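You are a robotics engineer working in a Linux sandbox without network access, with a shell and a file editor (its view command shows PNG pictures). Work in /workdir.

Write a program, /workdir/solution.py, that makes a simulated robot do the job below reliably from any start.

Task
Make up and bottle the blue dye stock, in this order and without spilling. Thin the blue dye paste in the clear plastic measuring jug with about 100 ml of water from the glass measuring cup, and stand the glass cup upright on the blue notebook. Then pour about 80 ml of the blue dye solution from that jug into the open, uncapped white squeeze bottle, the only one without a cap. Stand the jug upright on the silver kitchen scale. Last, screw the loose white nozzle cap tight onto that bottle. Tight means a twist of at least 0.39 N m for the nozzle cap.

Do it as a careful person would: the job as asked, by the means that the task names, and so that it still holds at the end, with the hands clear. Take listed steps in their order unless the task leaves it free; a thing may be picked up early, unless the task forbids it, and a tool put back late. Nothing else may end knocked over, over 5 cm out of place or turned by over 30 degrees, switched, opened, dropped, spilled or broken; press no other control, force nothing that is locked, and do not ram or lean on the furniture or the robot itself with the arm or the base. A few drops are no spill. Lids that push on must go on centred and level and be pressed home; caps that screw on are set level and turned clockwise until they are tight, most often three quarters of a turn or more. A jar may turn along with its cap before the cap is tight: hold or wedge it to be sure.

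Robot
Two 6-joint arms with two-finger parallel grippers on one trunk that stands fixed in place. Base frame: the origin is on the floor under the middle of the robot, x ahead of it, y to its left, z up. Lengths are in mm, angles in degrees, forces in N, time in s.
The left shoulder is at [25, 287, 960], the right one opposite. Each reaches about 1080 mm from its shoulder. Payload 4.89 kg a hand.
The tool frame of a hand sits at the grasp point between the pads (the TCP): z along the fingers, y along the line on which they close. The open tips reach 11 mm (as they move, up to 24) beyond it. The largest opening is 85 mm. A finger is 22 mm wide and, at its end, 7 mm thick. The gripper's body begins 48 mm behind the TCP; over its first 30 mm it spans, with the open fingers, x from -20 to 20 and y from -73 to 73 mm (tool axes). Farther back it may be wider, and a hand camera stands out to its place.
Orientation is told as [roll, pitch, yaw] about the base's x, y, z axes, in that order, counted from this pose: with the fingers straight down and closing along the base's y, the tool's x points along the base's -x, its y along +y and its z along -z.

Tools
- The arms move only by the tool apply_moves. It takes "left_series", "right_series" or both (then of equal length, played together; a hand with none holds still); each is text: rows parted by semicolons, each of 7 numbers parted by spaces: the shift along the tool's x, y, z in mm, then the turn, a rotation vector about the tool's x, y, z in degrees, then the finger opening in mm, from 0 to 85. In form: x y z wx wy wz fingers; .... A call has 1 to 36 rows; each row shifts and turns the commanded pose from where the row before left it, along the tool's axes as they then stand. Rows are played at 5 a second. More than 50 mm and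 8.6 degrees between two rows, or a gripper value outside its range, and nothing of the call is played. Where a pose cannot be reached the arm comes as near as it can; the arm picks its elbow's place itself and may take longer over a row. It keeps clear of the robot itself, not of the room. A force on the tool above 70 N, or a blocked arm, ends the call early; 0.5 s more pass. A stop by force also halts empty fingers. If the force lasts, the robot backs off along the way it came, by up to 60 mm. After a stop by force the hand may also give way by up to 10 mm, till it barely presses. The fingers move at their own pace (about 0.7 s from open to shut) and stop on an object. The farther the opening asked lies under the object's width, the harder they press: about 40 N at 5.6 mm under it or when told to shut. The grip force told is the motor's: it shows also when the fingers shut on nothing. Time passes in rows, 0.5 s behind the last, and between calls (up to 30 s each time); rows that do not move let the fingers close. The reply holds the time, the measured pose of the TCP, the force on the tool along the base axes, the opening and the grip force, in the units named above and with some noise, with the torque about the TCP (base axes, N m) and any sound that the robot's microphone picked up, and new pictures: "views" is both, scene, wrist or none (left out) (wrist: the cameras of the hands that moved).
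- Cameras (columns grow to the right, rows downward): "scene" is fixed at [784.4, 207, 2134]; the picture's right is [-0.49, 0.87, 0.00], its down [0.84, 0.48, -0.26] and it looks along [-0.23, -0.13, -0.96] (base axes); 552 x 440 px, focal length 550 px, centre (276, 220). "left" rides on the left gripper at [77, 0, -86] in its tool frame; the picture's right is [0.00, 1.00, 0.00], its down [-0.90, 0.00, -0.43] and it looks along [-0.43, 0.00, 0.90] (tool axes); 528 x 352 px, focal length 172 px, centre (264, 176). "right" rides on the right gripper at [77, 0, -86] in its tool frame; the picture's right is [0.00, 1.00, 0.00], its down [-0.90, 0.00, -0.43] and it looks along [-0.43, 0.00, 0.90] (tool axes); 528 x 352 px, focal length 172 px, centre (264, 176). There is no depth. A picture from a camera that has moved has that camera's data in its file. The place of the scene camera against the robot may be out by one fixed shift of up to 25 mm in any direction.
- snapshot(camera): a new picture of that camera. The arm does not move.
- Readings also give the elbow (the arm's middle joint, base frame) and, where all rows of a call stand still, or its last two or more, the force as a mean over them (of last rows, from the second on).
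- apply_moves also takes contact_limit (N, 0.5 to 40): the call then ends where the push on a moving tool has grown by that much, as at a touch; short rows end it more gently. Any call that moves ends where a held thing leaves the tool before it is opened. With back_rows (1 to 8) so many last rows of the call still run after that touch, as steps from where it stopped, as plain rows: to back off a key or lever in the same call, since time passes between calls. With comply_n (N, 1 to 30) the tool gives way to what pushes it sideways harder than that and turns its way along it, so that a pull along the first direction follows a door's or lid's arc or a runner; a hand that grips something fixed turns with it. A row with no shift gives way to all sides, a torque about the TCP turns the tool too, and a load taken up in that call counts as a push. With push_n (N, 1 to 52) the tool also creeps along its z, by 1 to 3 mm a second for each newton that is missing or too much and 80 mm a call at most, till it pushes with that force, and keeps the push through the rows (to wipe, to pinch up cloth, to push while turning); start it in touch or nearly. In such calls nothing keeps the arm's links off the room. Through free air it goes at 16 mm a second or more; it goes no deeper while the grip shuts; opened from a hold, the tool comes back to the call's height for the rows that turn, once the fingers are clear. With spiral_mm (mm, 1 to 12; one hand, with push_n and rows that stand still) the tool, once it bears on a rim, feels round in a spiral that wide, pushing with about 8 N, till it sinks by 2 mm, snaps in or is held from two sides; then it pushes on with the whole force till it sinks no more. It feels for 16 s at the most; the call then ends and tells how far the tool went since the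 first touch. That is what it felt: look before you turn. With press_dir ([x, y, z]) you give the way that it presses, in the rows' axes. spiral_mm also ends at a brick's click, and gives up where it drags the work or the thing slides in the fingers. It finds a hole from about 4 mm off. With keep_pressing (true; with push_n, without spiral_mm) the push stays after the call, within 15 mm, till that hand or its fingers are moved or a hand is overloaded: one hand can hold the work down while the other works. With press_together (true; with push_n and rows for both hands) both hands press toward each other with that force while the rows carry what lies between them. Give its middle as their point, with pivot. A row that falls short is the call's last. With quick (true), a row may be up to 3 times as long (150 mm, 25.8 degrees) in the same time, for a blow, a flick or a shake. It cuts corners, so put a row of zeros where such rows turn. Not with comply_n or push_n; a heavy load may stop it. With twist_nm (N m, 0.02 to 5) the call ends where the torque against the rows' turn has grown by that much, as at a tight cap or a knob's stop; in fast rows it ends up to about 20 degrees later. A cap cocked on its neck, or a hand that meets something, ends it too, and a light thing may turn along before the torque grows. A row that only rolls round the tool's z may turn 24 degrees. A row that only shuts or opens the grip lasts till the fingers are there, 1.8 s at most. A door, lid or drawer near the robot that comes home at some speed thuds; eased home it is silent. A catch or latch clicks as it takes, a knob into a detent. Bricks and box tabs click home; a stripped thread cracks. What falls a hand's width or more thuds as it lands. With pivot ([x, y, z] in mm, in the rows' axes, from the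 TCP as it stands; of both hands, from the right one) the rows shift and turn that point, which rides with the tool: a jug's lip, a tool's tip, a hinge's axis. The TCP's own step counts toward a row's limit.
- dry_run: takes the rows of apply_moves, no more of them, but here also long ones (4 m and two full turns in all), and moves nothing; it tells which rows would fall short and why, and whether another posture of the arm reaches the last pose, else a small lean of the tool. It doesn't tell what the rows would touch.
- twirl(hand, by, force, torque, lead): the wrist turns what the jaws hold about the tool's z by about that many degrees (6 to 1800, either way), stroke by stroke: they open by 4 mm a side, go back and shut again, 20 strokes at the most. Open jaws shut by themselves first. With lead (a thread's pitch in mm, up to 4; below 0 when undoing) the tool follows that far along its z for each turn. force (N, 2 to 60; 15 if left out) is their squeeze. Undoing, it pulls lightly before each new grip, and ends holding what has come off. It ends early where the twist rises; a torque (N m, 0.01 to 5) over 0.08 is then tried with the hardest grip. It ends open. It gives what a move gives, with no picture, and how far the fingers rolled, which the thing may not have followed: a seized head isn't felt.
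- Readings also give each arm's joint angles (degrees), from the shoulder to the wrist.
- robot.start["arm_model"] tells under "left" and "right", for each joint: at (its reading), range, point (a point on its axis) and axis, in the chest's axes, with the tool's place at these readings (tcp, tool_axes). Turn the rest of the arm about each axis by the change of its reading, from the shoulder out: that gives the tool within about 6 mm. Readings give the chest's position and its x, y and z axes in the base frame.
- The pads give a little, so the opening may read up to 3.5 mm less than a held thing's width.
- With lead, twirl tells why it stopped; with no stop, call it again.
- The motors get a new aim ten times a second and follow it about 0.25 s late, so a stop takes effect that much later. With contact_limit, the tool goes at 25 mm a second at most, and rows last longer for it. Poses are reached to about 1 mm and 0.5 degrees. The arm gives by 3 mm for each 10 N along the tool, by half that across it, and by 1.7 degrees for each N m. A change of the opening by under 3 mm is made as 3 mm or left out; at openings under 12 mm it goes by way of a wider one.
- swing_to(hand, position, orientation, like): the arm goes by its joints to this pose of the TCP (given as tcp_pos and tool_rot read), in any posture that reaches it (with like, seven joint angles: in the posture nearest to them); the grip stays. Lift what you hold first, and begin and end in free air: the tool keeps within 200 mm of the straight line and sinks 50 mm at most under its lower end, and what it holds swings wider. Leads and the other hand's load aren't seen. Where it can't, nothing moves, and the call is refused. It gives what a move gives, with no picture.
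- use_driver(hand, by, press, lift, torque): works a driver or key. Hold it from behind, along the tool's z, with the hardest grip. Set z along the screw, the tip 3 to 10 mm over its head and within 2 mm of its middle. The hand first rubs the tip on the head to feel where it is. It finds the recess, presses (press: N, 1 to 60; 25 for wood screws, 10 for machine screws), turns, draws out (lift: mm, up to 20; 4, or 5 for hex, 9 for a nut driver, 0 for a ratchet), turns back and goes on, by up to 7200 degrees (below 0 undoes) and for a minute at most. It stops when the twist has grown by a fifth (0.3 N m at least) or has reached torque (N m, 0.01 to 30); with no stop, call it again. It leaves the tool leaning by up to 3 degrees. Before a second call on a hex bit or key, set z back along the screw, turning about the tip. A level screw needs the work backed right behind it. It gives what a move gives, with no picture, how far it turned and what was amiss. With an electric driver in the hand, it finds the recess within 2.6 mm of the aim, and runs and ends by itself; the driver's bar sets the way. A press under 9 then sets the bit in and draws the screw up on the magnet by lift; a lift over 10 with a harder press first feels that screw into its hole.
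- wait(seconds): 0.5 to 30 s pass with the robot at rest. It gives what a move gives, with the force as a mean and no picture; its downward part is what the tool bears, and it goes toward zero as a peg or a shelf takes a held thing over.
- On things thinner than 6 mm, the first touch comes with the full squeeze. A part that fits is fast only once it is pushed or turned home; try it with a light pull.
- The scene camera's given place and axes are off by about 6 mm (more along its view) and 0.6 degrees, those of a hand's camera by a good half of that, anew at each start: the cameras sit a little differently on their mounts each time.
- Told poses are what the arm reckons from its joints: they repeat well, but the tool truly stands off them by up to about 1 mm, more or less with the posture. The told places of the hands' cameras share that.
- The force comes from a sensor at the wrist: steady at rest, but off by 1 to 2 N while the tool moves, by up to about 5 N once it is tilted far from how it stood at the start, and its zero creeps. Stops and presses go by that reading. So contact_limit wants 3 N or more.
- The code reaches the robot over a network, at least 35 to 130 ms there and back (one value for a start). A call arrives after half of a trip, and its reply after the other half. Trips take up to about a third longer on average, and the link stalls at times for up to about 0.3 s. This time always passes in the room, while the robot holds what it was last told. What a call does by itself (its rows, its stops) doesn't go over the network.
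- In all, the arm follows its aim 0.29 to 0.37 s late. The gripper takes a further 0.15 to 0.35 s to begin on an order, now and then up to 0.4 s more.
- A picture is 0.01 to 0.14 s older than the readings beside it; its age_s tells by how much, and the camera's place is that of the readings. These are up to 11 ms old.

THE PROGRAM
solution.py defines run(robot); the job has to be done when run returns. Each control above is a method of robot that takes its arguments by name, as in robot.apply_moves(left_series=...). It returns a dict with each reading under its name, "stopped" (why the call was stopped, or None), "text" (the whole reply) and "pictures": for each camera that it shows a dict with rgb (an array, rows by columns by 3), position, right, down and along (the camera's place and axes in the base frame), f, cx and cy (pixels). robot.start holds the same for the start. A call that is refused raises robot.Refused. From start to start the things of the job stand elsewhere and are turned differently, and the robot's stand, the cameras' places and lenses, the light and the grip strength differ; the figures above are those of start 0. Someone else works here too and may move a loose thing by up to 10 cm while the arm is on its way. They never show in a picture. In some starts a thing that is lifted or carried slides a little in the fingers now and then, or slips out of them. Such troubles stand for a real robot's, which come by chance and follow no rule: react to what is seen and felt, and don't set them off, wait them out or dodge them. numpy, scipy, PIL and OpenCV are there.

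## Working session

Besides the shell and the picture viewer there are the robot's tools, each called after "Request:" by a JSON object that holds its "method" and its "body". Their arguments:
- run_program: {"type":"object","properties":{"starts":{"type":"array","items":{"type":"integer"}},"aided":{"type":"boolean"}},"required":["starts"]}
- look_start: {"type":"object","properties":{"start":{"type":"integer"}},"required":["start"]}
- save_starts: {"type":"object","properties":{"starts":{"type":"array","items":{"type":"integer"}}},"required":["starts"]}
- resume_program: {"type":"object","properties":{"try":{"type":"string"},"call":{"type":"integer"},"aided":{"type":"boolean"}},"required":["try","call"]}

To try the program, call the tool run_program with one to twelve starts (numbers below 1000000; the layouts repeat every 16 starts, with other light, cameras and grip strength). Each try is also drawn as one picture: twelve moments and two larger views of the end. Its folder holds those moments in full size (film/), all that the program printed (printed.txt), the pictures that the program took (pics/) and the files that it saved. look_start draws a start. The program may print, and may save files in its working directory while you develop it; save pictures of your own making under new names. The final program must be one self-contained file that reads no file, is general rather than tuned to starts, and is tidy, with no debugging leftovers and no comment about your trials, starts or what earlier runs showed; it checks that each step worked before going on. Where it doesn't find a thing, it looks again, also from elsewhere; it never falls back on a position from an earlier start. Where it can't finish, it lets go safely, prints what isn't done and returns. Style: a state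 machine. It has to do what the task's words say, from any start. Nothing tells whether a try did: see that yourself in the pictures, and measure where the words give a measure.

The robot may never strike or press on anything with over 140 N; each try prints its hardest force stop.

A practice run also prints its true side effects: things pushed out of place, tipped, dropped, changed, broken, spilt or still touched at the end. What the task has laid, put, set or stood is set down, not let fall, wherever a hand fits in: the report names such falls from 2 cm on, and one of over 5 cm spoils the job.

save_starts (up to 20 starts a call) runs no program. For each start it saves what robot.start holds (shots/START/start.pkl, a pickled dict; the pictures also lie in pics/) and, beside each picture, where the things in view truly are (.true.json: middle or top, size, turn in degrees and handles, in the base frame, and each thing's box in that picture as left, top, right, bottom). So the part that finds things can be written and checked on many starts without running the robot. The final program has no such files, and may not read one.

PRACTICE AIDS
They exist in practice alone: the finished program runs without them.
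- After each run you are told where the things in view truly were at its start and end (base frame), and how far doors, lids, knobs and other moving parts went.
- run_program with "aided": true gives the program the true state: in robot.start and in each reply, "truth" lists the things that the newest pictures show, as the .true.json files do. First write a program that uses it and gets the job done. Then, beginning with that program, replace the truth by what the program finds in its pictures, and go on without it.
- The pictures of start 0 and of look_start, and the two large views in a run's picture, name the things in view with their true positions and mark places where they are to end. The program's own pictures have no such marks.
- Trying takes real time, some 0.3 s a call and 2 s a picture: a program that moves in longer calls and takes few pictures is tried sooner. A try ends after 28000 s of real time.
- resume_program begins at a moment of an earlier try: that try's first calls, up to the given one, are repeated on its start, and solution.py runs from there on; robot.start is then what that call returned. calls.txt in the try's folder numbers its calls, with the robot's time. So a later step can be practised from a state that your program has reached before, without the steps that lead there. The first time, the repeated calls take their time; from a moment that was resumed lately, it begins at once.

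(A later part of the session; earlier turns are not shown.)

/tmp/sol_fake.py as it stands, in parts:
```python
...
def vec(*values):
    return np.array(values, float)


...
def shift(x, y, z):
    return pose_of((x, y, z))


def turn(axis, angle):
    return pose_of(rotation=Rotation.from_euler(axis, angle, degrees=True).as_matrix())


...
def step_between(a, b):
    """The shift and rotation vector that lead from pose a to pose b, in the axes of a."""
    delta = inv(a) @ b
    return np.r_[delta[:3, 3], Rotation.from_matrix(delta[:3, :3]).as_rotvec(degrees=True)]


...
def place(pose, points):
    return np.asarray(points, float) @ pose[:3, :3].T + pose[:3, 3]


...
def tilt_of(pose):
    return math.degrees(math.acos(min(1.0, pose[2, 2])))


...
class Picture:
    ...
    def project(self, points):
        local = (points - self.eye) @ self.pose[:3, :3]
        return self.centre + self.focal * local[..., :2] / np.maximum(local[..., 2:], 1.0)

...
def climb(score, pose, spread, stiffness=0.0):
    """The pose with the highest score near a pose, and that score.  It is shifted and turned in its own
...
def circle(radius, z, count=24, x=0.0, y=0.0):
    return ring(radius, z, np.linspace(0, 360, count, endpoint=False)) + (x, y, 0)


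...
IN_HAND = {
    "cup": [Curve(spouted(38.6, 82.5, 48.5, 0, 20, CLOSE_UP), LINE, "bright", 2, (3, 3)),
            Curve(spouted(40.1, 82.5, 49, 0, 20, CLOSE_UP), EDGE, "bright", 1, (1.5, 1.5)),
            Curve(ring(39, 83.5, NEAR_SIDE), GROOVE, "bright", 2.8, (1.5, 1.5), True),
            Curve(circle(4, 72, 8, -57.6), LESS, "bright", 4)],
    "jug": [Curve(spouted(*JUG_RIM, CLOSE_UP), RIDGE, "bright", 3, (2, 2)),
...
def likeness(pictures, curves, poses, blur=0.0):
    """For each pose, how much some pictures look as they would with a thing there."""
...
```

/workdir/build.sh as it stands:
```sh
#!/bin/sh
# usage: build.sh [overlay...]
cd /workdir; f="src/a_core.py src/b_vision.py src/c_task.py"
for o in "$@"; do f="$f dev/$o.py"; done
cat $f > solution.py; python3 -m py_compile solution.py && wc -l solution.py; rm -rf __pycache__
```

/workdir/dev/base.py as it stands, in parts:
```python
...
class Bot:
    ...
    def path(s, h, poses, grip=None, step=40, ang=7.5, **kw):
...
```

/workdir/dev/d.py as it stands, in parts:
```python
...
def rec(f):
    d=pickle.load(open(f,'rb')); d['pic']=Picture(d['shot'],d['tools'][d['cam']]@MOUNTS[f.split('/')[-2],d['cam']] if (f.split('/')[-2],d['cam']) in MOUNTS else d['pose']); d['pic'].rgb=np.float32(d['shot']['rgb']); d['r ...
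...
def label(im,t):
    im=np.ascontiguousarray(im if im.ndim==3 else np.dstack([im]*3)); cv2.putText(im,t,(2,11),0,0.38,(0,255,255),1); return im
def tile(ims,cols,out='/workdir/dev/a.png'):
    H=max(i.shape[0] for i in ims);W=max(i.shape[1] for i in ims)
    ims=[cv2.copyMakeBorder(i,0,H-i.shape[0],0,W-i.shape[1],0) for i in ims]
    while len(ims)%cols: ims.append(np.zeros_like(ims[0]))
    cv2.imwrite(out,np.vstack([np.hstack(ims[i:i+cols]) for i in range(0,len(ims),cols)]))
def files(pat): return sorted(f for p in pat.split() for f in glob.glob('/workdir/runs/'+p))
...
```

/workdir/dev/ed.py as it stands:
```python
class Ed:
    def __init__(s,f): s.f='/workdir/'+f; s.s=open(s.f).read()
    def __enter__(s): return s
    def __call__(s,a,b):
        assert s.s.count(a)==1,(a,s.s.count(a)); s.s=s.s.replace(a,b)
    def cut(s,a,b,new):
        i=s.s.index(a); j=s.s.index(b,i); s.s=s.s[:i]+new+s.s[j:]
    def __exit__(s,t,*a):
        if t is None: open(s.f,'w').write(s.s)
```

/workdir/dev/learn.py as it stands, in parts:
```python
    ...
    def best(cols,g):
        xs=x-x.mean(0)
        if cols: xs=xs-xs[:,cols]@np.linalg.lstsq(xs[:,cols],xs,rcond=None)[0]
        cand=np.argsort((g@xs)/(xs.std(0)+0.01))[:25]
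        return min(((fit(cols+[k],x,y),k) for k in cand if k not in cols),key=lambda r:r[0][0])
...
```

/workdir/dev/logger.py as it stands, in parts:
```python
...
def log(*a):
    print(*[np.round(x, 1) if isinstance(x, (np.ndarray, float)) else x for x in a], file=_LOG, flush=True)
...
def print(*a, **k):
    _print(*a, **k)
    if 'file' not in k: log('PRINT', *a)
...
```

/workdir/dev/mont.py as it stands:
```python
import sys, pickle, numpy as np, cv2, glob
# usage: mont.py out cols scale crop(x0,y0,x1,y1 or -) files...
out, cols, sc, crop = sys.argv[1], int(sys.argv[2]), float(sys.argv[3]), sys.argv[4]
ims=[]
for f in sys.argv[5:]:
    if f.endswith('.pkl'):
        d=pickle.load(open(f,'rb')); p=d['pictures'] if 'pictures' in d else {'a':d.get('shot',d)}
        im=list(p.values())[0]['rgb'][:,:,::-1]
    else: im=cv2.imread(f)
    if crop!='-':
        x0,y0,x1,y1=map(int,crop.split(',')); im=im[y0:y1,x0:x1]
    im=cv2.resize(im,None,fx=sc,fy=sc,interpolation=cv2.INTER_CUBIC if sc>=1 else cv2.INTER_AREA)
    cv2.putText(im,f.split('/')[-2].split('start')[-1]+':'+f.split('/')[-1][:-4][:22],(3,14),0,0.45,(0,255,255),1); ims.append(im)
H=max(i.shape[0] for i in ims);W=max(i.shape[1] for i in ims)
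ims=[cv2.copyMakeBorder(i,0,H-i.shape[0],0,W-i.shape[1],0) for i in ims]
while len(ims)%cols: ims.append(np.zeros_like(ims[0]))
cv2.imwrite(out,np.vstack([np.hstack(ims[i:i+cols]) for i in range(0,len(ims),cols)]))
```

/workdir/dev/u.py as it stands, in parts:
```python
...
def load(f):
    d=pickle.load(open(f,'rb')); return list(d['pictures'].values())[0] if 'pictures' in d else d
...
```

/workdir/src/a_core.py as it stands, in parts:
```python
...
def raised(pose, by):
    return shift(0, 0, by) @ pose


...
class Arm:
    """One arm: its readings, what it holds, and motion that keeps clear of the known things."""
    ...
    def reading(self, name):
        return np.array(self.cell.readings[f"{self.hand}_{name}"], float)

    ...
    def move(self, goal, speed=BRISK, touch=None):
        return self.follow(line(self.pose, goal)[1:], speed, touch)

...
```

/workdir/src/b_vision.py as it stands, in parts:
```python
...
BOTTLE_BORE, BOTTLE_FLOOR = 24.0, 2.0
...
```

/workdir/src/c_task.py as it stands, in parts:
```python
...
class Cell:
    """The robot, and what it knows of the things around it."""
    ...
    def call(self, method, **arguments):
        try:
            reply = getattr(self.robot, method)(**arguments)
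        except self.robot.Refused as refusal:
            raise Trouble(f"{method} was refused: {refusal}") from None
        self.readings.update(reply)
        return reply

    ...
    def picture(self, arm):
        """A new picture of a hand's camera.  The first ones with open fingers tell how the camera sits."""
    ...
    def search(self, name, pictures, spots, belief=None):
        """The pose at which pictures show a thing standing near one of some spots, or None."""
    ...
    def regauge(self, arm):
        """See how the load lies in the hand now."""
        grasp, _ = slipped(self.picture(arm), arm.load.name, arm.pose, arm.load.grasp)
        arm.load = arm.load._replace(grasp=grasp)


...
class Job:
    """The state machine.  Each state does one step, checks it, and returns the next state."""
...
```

```bash
cd /workdir; cat > dev/ct.py <<'EOF'
import sys; sys.path.insert(0,'/workdir/dev')
from d import *
CEN=(-12.2,0,43)
def cup_cases(pat):
    """regauge pictures of the held cup, with the nominal grasp and the true turn about the closing axis"""
    for r in files(pat):
        g0=None; prev=0
        for f in sorted(glob.glob(r+'/*regauge.pkl')):
            d=rec(f); L=d['loads'][d['cam']]
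            if not L or L[0]!='cup': continue
            if 'take' in f or g0 is None: g0=L[1]; prev=0; d['first']=True
            d['tool']=tool=d['tools'][d['cam']]; d['g0']=g0; d['g']=L[1]; d['T']=None
            if 'cup' in d['fresh']:
                t=d['truth']['cup']; best=None
                for a in np.arange(-35,35.1,0.5):
                    H=tool@shift(0,0,-15)@turn('y',a)@shift(0,0,15)@inv(g0); e=(t['centre']-place(H,CEN))
                    el=e@tool[:3,:3]; c=(t['tilt']-tilt_of(H))**2+0.3*el[0]**2
                    if best is None or c<best[0]: best=(c,a,shift(*e)@H,el)
                d['a'],d['T'],d['el']=best[1:]
            yield d
def draw(d,poses,z=1.6):
    p=d['pic']; im=cv2.resize(d['shot']['rgb'][:,:,::-1],None,fx=z*1.5,fy=z*1.5,interpolation=cv2.INTER_CUBIC); z*=1.5
    for H,col in zip(poses,((0,255,0),(0,0,255),(255,255,0))):
        for cu in IN_HAND['cup'][1::2]:
            for u in p.project(place(H,cu.points)): cv2.circle(im,(int(z*u[0]+z/2),int(z*u[1]+z/2)),1,col,-1)
    return label(im[int(115*z):int(315*z),int(184*z):int(344*z)].copy(),d['tag'])
if __name__=='__main__':
    ims=[]
    for d in cup_cases(sys.argv[1]):
        if d['T'] is None: continue
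        sc=lambda P: likeness([d['pic']],IN_HAND['cup'],P); B=d['tool']@inv(d['g'])
        pose,s=climb(lambda P: sc(P@inv(d['g0'])),d['T']@d['g0'],vec(1.5,1,1.5,0.7,1,1),0.004)
        print(d['tag'],'tilt %.0f a %.1f'%(tilt_of(d['T']),d['a']),d['el'],'believed %.2f true %.2f climbed %.2f'%(sc(B[None])[0],sc(d['T'][None])[0],s),step_between(d['T']@d['g0'],pose))
        ims.append(draw(d,[d['T'],B]))
    tile([ims[i] for i in np.unique(np.linspace(0,len(ims)-1,8).astype(int))],4)
EOF
export OMP_NUM_THREADS=1 OPENBLAS_NUM_THREADS=1; python3 dev/ct.py '024_start82 024_start83'
```

```text
24:82:020 tilt 0 a -0.5 [-1.5 -0.9 -0.4] believed 0.46 true 0.55 climbed 0.63 [ 0.7  0.8 -0.3 -0.1 -0.3 -0.1]
24:82:025 tilt 20 a -0.5 [-1.6 -0.7  0.6] believed 0.53 true 0.50 climbed 0.55 [ 0.7  0.7 -0.7 -0.  -0.3  0.5]
24:82:026 tilt 22 a -1.0 [-1.2 -0.7 -0.2] believed 0.57 true 0.51 climbed 0.57 [ 0.5  0.6 -0.4 -0.1  0.2  0.1]
24:82:028 tilt 30 a -1.0 [-0.8 -1.3 -0.3] believed 0.52 true 0.43 climbed 0.54 [-0.2  1.   0.3  0.2 -0.3 -0.4]
24:82:030 tilt 30 a -9.0 [-0.9 -2.   0.7] believed 0.36 true 0.39 climbed 0.57 [-1.1  1.1 -0.4  0.  -0.1 -2. ]
24:82:032 tilt 30 a -18.0 [-1.3 -2.6  0.3] believed 0.37 true 0.37 climbed 0.52 [-0.9  1.1  1.2  1.1 -0.5  0.2]
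24:82:034 tilt 32 a -22.0 [-1.5 -3.2  1. ] believed 0.38 true 0.34 climbed 0.47 [-1.3  1.4  1.   0.2 -0.7  0.8]
24:82:036 tilt 36 a -23.5 [-1.6 -3.5  0.6] believed 0.35 true 0.16 climbed 0.39 [-1.1  1.4  1.4  0.4 -0.9  1. ]
24:82:038 tilt 37 a -27.0 [-2.  -3.5  1.1] believed 0.39 true 0.18 climbed 0.32 [-1.1  1.9 -0.  -0.3  0.3 -0.7]
24:82:040 tilt 41 a -27.0 [-2.1 -4.3  0.8] believed 0.31 true 0.14 climbed 0.32 [-0.8  2.1  1.2  0.3 -0.8 -1.6]
24:82:042 tilt 46 a -27.0 [-1.4 -4.6  0.6] believed 0.26 true 0.09 climbed 0.29 [-1.3  2.8  0.2 -0.4  0.8  0. ]
24:82:044 tilt 48 a -27.0 [-2.1 -4.3  0.8] believed 0.35 true 0.15 climbed 0.31 [-1.2  1.4  1.8 -0.5 -0.2 -2.9]
24:82:047 tilt 54 a -27.5 [-1.5 -3.9  0.6] believed 0.27 true 0.17 climbed 0.35 [-0.9  1.6  1.6 -0.5 -1.  -2.1]
24:82:050 tilt 62 a -27.5 [-1.3 -4.   1.5] believed 0.39 true 0.20 climbed 0.36 [-1.8  1.1 -0.2 -0.4  0.2 -1.3]
24:82:052 tilt 7 a -24.5 [-2.8 -4.3  0.3] believed 0.26 true 0.19 climbed 0.39 [-1.9 -1.   1.6  0.2  0.1 -0.8]
24:82:055 tilt 18 a -28.0 [-1.2 -4.3  0.8] believed 0.27 true 0.14 climbed 0.38 [-1.3  2.3  1.6  0.1 -0.2  0.4]
24:82:056 tilt 20 a -28.0 [-0.5 -4.1  0.5] believed 0.39 true 0.14 climbed 0.37 [-1.7  2.   1.6  0.2 -0.6  0.6]
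24:83:020 tilt 0 a 0.0 [-0.2 -0.1  0.8] believed 0.48 true 0.52 climbed 0.55 [ 0.6 -0.3 -0.2 -0.2  0.1 -0.7]
24:83:025 tilt 19 a 0.0 [ 0.4 -0.2  0.1] believed 0.49 true 0.53 climbed 0.58 [-1.9  0.8  2.3 -0.3 -0.7 -0.9]
24:83:026 tilt 22 a -0.5 [ 0.5 -0.5  0.8] believed 0.58 true 0.52 climbed 0.60 [-1.6  0.8  1.4  0.6 -0.2 -1. ]
24:83:028 tilt 30 a -0.5 [ 0.6 -0.2  0.7] believed 0.57 true 0.49 climbed 0.57 [-2.   0.4  2.3 -0.6 -1.2 -0.9]
24:83:030 tilt 38 a -1.0 [ 0.  -0.3  0.2] believed 0.55 true 0.49 climbed 0.58 [-1.   0.8  1.8 -0.4 -0.   0.5]
24:83:032 tilt 39 a -6.5 [ 0.1 -0.8  0.4] believed 0.41 true 0.46 climbed 0.55 [-1.   1.3  1.6  0.3  0.1 -1.1]
24:83:034 tilt 37 a -15.0 [ 0.3 -1.4  1.5] believed 0.32 true 0.36 climbed 0.56 [-1.3  0.9  1.6 -0.2 -0.5 -1.3]
24:83:036 tilt 37 a -24.5 [ 1.  -2.4  1.4] believed 0.46 true 0.24 climbed 0.51 [-1.7  1.4  1.   0.   0.4 -2.2]
24:83:038 tilt 41 a -26.0 [ 1.  -2.4  1.8] believed 0.51 true 0.22 climbed 0.48 [-1.7  0.4  2.4  1.9  0.9 -1.1]
24:83:040 tilt 44 a -25.5 [ 1.  -2.7  1.9] believed 0.55 true 0.25 climbed 0.50 [-2.1  0.9  3.4 -0.2  1.  -1.8]
24:83:042 tilt 48 a -26.0 [ 1.  -3.2  1.8] believed 0.49 true 0.24 climbed 0.50 [-2.3  1.2  2.8 -0.2  0.9 -2.4]
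24:83:045 tilt 53 a -26.0 [ 1.1 -2.5  2.1] believed 0.51 true 0.20 climbed 0.49 [-2.9  0.5  2.1 -0.3  1.5 -2.4]
24:83:048 tilt 54 a -30.5 [ 1.3 -3.6  2.3] believed 0.41 true 0.20 climbed 0.45 [-3.   1.6  2.7  0.9  1.3 -2. ]
24:83:050 tilt 60 a -31.0 [ 0.9 -3.2  2.2] believed 0.38 true 0.15 climbed 0.38 [-1.9  0.7  1.6  1.3  0.4 -1.4]
24:83:052 tilt 66 a -30.5 [ 1.3 -3.2  2.3] believed 0.40 true 0.22 climbed 0.41 [-1.8  0.9  2.1  1.4  0.4 -1.5]
24:83:054 tilt 10 a -31.0 [ 1.3 -3.1  2.2] believed 0.32 true 0.23 climbed 0.43 [-2.   0.5  2.1  1.3  0.3 -1.5]
24:83:057 tilt 15 a -30.5 [ 1.1 -3.6  1.5] believed 0.26 true 0.22 climbed 0.36 [-1.3  0.2  1.3  1.3  0.7 -1. ]
24:83:058 tilt 12 a -30.5 [ 0.8 -4.1  1.7] believed 0.39 true 0.21 climbed 0.38 [-1.4  0.5  0.5  0.4  1.9 -1. ]
```

View /workdir/dev/a.png

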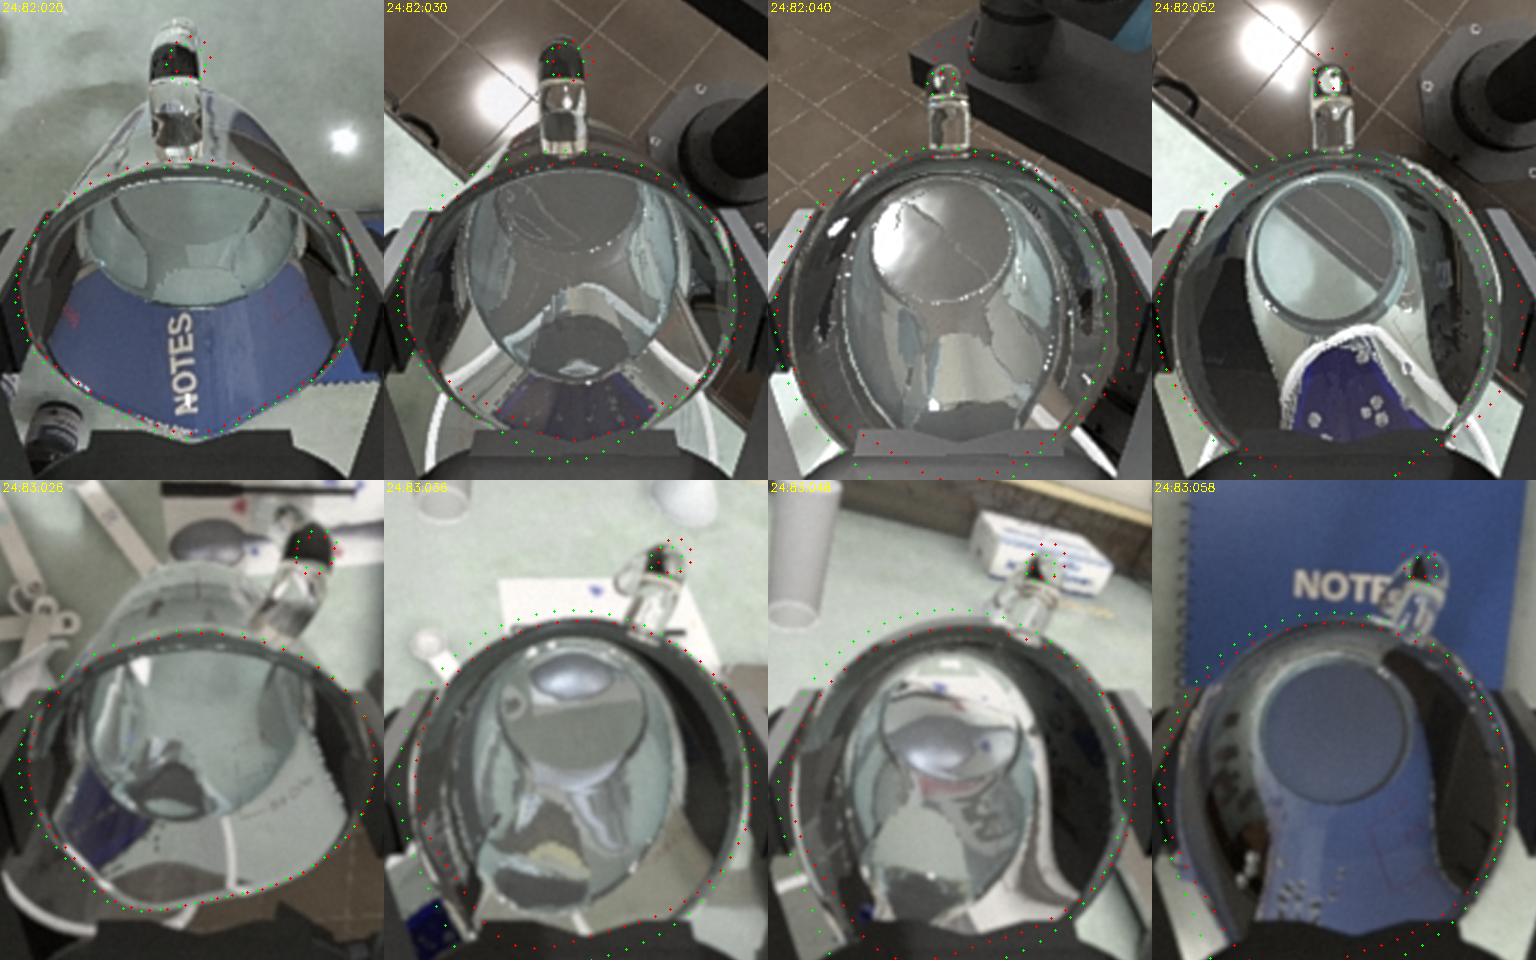

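```bash
cd /workdir; cat > /tmp/e.py <<'EOF'
import sys; sys.path.insert(0,'/workdir/dev')
from ed import Ed
with Ed('src/b_vision.py') as e:
    e('BOTTLE_BORE, BOTTLE_FLOOR = 24.0, 2.0','BOTTLE_BORE, BOTTLE_FLOOR = 24.5, 1.2')
with Ed('src/a_core.py') as e:
    e('PASTE_ML = 27.0','PASTE_ML = 25.0')
EOF
python3 /tmp/e.py; cat > dev/exp4.py <<'EOF'


_ji, _grip, _E = Job.__init__, Arm.grip, {}
def _ji2(self, robot):
    _ji(self, robot); self.steps = self.steps[:2]
Job.__init__ = _ji2
def grip(self, opening):
    if opening == 0 and self.spread == 85 and not self.load:
        _grip(self, 81); z0 = self.pose[2, 3]; top = self.pose
        hit = self.move(raised(top, -22), (1, 1), touch=3); z = self.pose[2, 3]
        log('  DEPTH', hit, z0, z, self.opening, self.reading('wrist_force'))
        self.cell.call('snapshot', camera=self.hand); self.cell.picture(self)
        self.move(raised(top, z - z0 + 1.5), (1, 1)); _E['dz'] = self.pose[2, 3] - z0
        _grip(self, 0); log('  GRIPPED', self.pose[2, 3], self.opening, self.reading('wrist_force'), self.reading('finger_force'))
        return
    _grip(self, opening)
Arm.grip = grip
_rg = Cell.regauge
def regauge(self, arm):
    if 'dz' in _E: arm.load = arm.load._replace(grasp=raised(arm.load.grasp, _E.pop('dz')))
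    _rg(self, arm)
Cell.regauge = regauge
EOF
./build.sh logger exp4; grep -h "^  grip" runs/0{17,22,24,10,08,07}*/log.txt | python3 -c "
import sys,re
print(sorted(round(float(m[1])) for l in sys.stdin for m in [re.search(r'\((?:7[89]|80)\.\d, (\S+?)\)',l)] if m and float(m[1])>5))"
```

```text
1689 solution.py
[22, 24, 24, 24, 25, 25, 26, 26, 26, 26, 27, 28, 28, 28, 28, 28, 29, 30, 30, 30, 31, 32, 32, 33, 33, 33, 33, 33, 34, 36, 37, 38, 38, 38, 39, 39, 40, 40, 40, 41, 41, 42, 42, 42, 42, 42, 42, 42, 43, 43]
```

Request:
{"method": "run_program", "body": {"starts": [82,83], "aided": true}}

```text
start 82: the program ran to its end; ended at 207 s after 106 calls; force stops 0; side effects: none; picture: runs/025_start82/film.png
truly, at the start (base frame, mm): glass measuring cup middle [661.0, 261.0, 943.0], turned 89.0 degrees; plastic measuring jug middle [565.0, -111.0, 956.0], turned -149.0 degrees; notebook middle [630.0, 430.0, 906.0], turned -90.0 degrees; squeeze bottle middle [740.0, 165.0, 981.0], turned -88.0 degrees; kitchen scale pan top [648.0, -410.0, 918.0], turned -90.0 degrees; blue-handled spoon middle [562.0, 105.0, 906.0], turned 73.0 degrees; ringed tablespoon measure middle [598.0, -56.0, 905.0], turned 166.0 degrees
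truly, at the end (base frame, mm): glass measuring cup middle [628.0, 418.0, 956.0], turned 75.0 degrees; plastic measuring jug middle [565.0, -111.0, 956.0], turned -149.0 degrees; notebook middle [630.0, 430.0, 906.0], turned -90.0 degrees; squeeze bottle middle [740.0, 165.0, 981.0], turned -88.0 degrees; kitchen scale pan top [648.0, -410.0, 918.0], turned -90.0 degrees; kitchen scale tare button middle [544.0, -465.0, 919.0], slid to -0.0 (shut 0.0, open 2.0); kitchen scale middle [630.0, -410.0, 909.0], turned -90.0 degrees
truly, parts that move: upper box flap turns from -30 (shut) to 168 (open) degrees: 0 at the start, 0 to 0 on the way, 0 at the end; near side box flap turns from -178 (shut) to 20 (open) degrees: 0 at the start, 0 to 0 on the way, 0 at the end; kitchen scale tare button slides from 0 (shut) to 2 (open) mm: -0 at the start, -0 to -0 on the way, -0 at the end; spoon ring turns from -40 (shut) to 40 (open) degrees: -0 at the start, -0 to -0 on the way, -0 at the end; eighth-teaspoon measure turns from -70 (shut) to 70 (open) degrees: -0 at the start, -0 to -0 on the way, -0 at the end; propping box flap turns from -200 (shut) to 0 (open) degrees: 0 at the start, 0 to 0 on the way, 0 at the end; far side box flap turns from -20 (shut) to 185 (open) degrees: -0 at the start, -0 to -0 on the way, -0 at the end
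done

start 83: the program ran to its end; ended at 223 s after 100 calls; force stops 0; side effects: none; picture: runs/025_start83/film.png
truly, at the start (base frame, mm): glass measuring cup middle [781.0, 150.0, 943.0], turned 99.0 degrees; plastic measuring jug middle [665.0, -161.0, 956.0], turned -149.0 degrees; notebook middle [696.0, 361.0, 906.0], turned 1.0 degrees; squeeze bottle middle [668.0, 205.0, 981.0], turned -137.0 degrees; kitchen scale pan top [748.0, -460.0, 918.0], turned -90.0 degrees
truly, at the end (base frame, mm): glass measuring cup middle [692.0, 366.0, 956.0], turned -31.0 degrees; plastic measuring jug middle [665.0, -161.0, 956.0], turned -149.0 degrees; notebook middle [696.0, 361.0, 906.0], turned 0.0 degrees; squeeze bottle middle [668.0, 205.0, 981.0], turned -137.0 degrees; kitchen scale pan top [748.0, -460.0, 918.0], turned -90.0 degrees; kitchen scale tare button middle [644.0, -515.0, 919.0], slid to -0.0 (shut 0.0, open 2.0)
truly, parts that move: upper box flap turns from -30 (shut) to 168 (open) degrees: 0 at the start, 0 to 0 on the way, 0 at the end; far side box flap turns from -20 (shut) to 185 (open) degrees: -0 at the start, -0 to -0 on the way, -0 at the end; kitchen scale tare button slides from 0 (shut) to 2 (open) mm: -0 at the start, -0 to -0 on the way, -0 at the end; eighth-teaspoon measure turns from -70 (shut) to 70 (open) degrees: -0 at the start, -0 to -0 on the way, -0 at the end; near side box flap turns from -178 (shut) to 20 (open) degrees: 0 at the start, 0 to 0 on the way, 0 at the end; spoon ring turns from -40 (shut) to 40 (open) degrees: -0 at the start, -0 to -0 on the way, -0 at the end; propping box flap turns from -200 (shut) to 0 (open) degrees: 0 at the start, 0 to 0 on the way, 0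 at the end
done
```

```bash
cd /workdir; for s in 82 83; do echo "#### $s"; grep -E "take|grip|GRIP|DEPTH|HELD.*cup|gauge.*cup|pour jug" runs/025_start$s/log.txt | sed 's/np.float64//g; s/ F \[.*//' | grep -v "see " | cut -c1-170 | head -62; done; export OMP_NUM_THREADS=1 OPENBLAS_NUM_THREADS=1; python3 dev/ct.py '025*'
```

```text
#### 82
  take left cup [8]
  call 24 fetch/take/grip/move/follow/play stopped in row 25 (left hand): the force on the tool changed by as much as was asked; the commanded pose now l [] [] [660.9 273
  DEPTH True 967.8 948.9 81.6 [-0.7  0.2  1.4]
  grip (78.0, 23.4) (85.2, 0.1)
  GRIPPED 952.1 78.0 [-1.   0.2  4.1] 23.4
  gauge 10 cup 0.53 [ 1.2 -0.  -2.9 -0.7  0.8  0.3]
  pour jug tilt 30.0 seen 0.0 poured 0.0 stock 160.0
  pour jug tilt 38.0 seen 0.0 poured 0.0 stock 160.0
  pour jug tilt 44.0 seen 6.1 poured 6.3 stock 150.2
  HELD call 56 cup err [-2.   0.5  1.1  1. ] tilt 49.0 z 1033.3 w 78.0
  pour jug tilt 49.2 seen 33.4 poured 31.6 stock 127.2
  gauge 24 cup 0.47 [-1.3 -0.3 -0.7  0.1 -1.3  0.2]
  pour jug tilt 53.7 seen 50.0 poured 51.9 stock 104.6
  HELD call 64 cup err [ 0.  -0.6  1.1 -0. ] tilt 58.0 z 1040.3 w 78.0
  pour jug tilt 58.0 seen 64.3 poured 70.0 stock 83.0
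  pour jug tilt 62.5 seen 82.8 poured 84.6 stock 62.6
  pour jug tilt 65.1 seen 89.5 poured 93.0 stock 51.9
  gauge 32 cup 0.39 [ 0.  0. -0. -0. -0.  0.]
  pour jug tilt 66.4 seen 92.2 poured 95.6 stock 46.9
  pour jug tilt 67.2 seen 94.9 poured 96.4 stock 43.8
  pour jug tilt 68.0 seen 97.6 poured 99.5 stock 40.7
#### 83
  take left cup [12]
  DEPTH False 968.4 948.3 81.6 [-0.1 -0.1  2.8]
  grip (79.2, 21.5) (85.3, 0.1)
  GRIPPED 950.8 79.2 [-1.3 -0.2  4.3] 21.5
  HELD call 29 cup err [ 0.   0.7 -3.2 -0.2] tilt 0.2 z 984.2 w 78.4
  gauge 10 cup 0.41 [-0.1 -0.5 -5.2  0.2 -1.1  0.6]
  HELD call 31 cup err [ 1.3  0.4  1.9 -1.3] tilt 1.3 z 978.9 w 78.4
  gauge 15 cup 0.40 [-0.  0. -0.  0.  0.  0.]
  pour jug tilt 30.0 seen -1.2 poured 0.0 stock 160.0
  pour jug tilt 38.0 seen 0.0 poured 0.0 stock 160.0
  pour jug tilt 44.0 seen 2.4 poured 2.8 stock 150.2
  pour jug tilt 49.2 seen 27.1 poured 27.0 stock 127.2
  pour jug tilt 53.7 seen -28.5 poured 49.5 stock 104.6
  pour jug tilt 53.7 seen 50.0 poured 49.5 stock 104.6
  gauge 27 cup 0.40 [-0.  0. -0.  0.  0.  0.]
  pour jug tilt 58.0 seen 69.5 poured 70.0 stock 83.0
  pour jug tilt 62.5 seen 84.1 poured 89.3 stock 62.6
  gauge 31 cup 0.39 [-0.  0. -0.  0.  0.  0.]
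  pour jug tilt 64.3 seen 92.2 poured 94.5 stock 55.0
  pour jug tilt 65.3 seen 100.3 poured 99.6 stock 51.1
  gauge 35 cup 0.38 [-0.  0. -0.  0.  0.  0.]
  HELD call 88 cup err [ 1.7 -0.6  0.8  2. ] tilt 0.0 z 1054.2 w 78.4
25:82:010 tilt 1 a 0.5 [0.3 0.1 2.3] believed 0.29 true 0.48 climbed 0.54 [-1.2 -0.2  0.5  0.4 -0.8 -0.7]
25:82:015 tilt 20 a 0.0 [ 0.3 -0.7  2.4] believed 0.44 true 0.37 climbed 0.48 [-1.9  1.3  1.9  0.4 -0.4  0. ]
25:82:016 tilt 23 a 0.5 [-0.2  0.   2.3] believed 0.42 true 0.39 climbed 0.48 [-0.6  0.2  1.7  0.9 -0.4 -0.7]
25:82:018 tilt 31 a 0.0 [ 0.3 -0.4  2.6] believed 0.43 true 0.42 climbed 0.47 [-0.1  0.  -0.4 -0.2  0.2  0.7]
25:82:020 tilt 39 a 0.0 [-0.  -0.3  2.3] believed 0.43 true 0.41 climbed 0.48 [0.5 1.2 1.6 0.1 1.2 0.4]
25:82:022 tilt 45 a 0.0 [ 0.5 -0.7  2.5] believed 0.41 true 0.35 climbed 0.47 [0.5 0.9 0.2 0.7 0.9 0.8]
25:82:024 tilt 50 a 0.5 [0.4 0.4 2.1] believed 0.39 true 0.39 climbed 0.47 [-0.3  0.   1.3  0.3  0.  -0.6]
25:82:026 tilt 53 a 0.0 [0.6 0.1 2.3] believed 0.42 true 0.40 climbed 0.46 [ 0.6  0.1  0.2  0.2  0.8 -0.8]
25:82:028 tilt 58 a 0.5 [-0.1 -0.5  2.5] believed 0.40 true 0.40 climbed 0.46 [ 0.7  0.8  1.1  0.2  0.6 -1.4]
25:82:030 tilt 63 a 0.5 [-0.3 -0.8  2.5] believed 0.41 true 0.39 climbed 0.47 [-0.8  0.6  0.5  0.  -0.9 -1. ]
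25:82:032 tilt 65 a 0.5 [0.3 0.1 2.5] believed 0.39 true 0.39 climbed 0.47 [-0.4 -0.8  0.4  0.3 -0.3 -0.2]
25:82:034 tilt 66 a 0.0 [0.4 0.2 2.4] believed 0.41 true 0.40 climbed 0.49 [-0.4 -0.1  0.8 -0.3 -0.4 -0.3]
25:82:036 tilt 67 a 0.5 [ 0.5 -0.2  2.6] believed 0.42 true 0.42 climbed 0.48 [ 0.3  0.8  0.6 -0.5  0.2 -1. ]
25:82:038 tilt 22 a 0.5 [ 0.1 -0.5  2.8] believed 0.41 true 0.36 climbed 0.46 [ 0.3  1.1  0.2 -0.3 -0.   0.5]
25:82:041 tilt 1 a 1.0 [-0.2 -0.2  2.4] believed 0.44 true 0.36 climbed 0.49 [ 0.8  0.7 -0.1 -0.4 -0.3 -1.1]
25:82:042 tilt 1 a 1.5 [ 0.4 -0.   2.4] believed 0.44 true 0.40 climbed 0.48 [ 0.5  0.6  0.7  0.3 -0.2  0.6]
25:83:010 tilt 0 a 0.0 [-0.3  0.6  3.2] believed 0.21 true 0.33 climbed 0.43 [ 0.4 -0.1  1.9 -0.3  1.  -0.7]
25:83:015 tilt 18 a 0.5 [-0.9 -0.5  4.8] believed 0.40 true 0.38 climbed 0.44 [ 0.   0.7  0.4 -0.2  0.1 -0.1]
25:83:016 tilt 21 a 0.0 [-0.8 -0.7  4.2] believed 0.41 true 0.37 climbed 0.45 [ 0.7 -0.2 -0.6 -0.1 -0.3  0.4]
25:83:018 tilt 29 a 0.0 [ 0.4 -0.3  3.7] believed 0.40 true 0.38 climbed 0.45 [-0.1  0.1  0.7 -0.   0.9  0.5]
25:83:020 tilt 37 a 0.0 [-0.5 -0.3  4.1] believed 0.44 true 0.37 climbed 0.48 [-1.3 -0.3  2.2  0.1 -0.2 -0.3]
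25:83:022 tilt 43 a 0.0 [-0.5  0.4  3.6] believed 0.41 true 0.38 climbed 0.47 [-1.   0.1  1.6  0.3  0.   0.4]
25:83:024 tilt 48 a 0.0 [-0.4  0.4  3.7] believed 0.45 true 0.38 climbed 0.48 [-0.5 -0.6  2.2  0.4  0.6 -0.5]
25:83:027 tilt 52 a -1.0 [-0.6 -0.   3.9] believed 0.40 true 0.37 climbed 0.44 [-1.3  0.8  0.9  0.   0.2 -1.5]
25:83:029 tilt 56 a -1.0 [-0.3 -0.1  4. ] believed 0.45 true 0.42 climbed 0.53 [-1.1 -0.7  2.3  0.4  0.7 -0.1]
25:83:031 tilt 61 a -0.5 [-0.6  0.2  4. ] believed 0.39 true 0.38 climbed 0.46 [-0.7  0.2  1.1 -0.  -0.2 -1.1]
25:83:033 tilt 63 a -0.5 [-0.3 -0.3  3.7] believed 0.42 true 0.38 climbed 0.49 [-0.9  1.   1.3 -0.4 -0.6 -0.5]
25:83:035 tilt 20 a -1.0 [-0.5 -0.6  3.4] believed 0.38 true 0.38 climbed 0.43 [ 2.  -0.5  0.5 -0.4  1.8 -0.1]
25:83:038 tilt 2 a -1.0 [ 0.2 -0.   4. ] believed 0.48 true 0.37 climbed 0.50 [-0.6 -0.1  0.8  0.4  0.7 -0.3]
25:83:039 tilt 2 a -1.0 [-0.1 -0.2  4. ] believed 0.45 true 0.41 climbed 0.50 [-0.8 -0.   1.2  0.3  0.6  0.3]
```

View /workdir/dev/a.png

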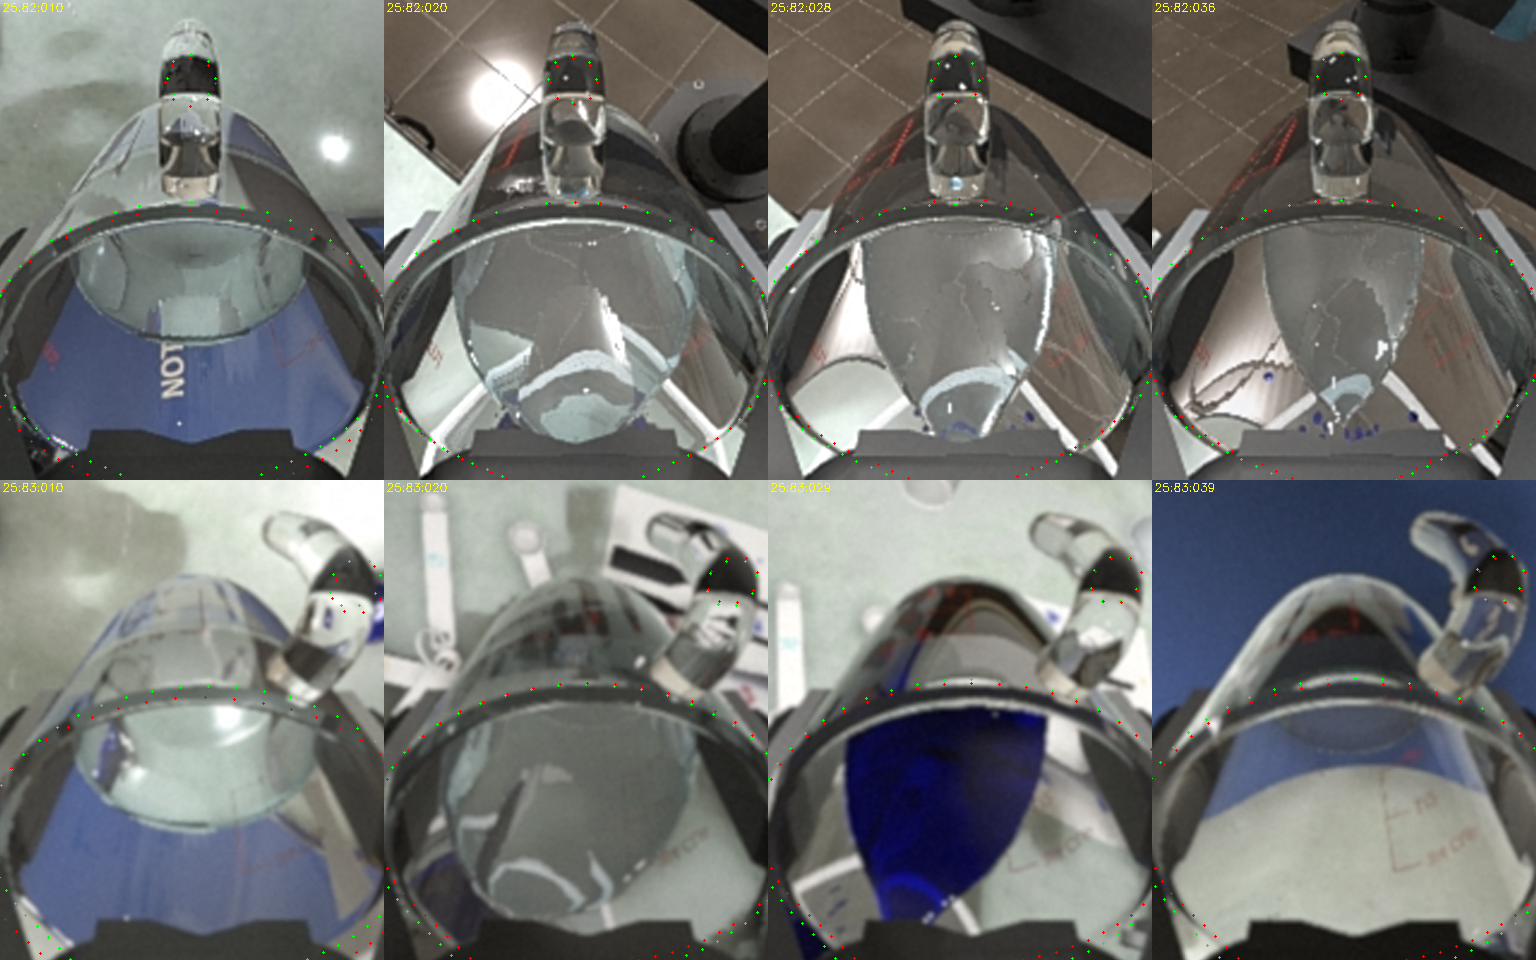

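```bash
cd /workdir; R=runs/025_start83; python3 dev/mont.py dev/a.png 4 0.75 - $R/024_* $R/027_* $R/029_* $R/031_* $R/033_* $R/035_* $R/038_* $R/040_* $R/023_* $R/028_* $R/030_* $R/034_*
```

```text
(no output)
```

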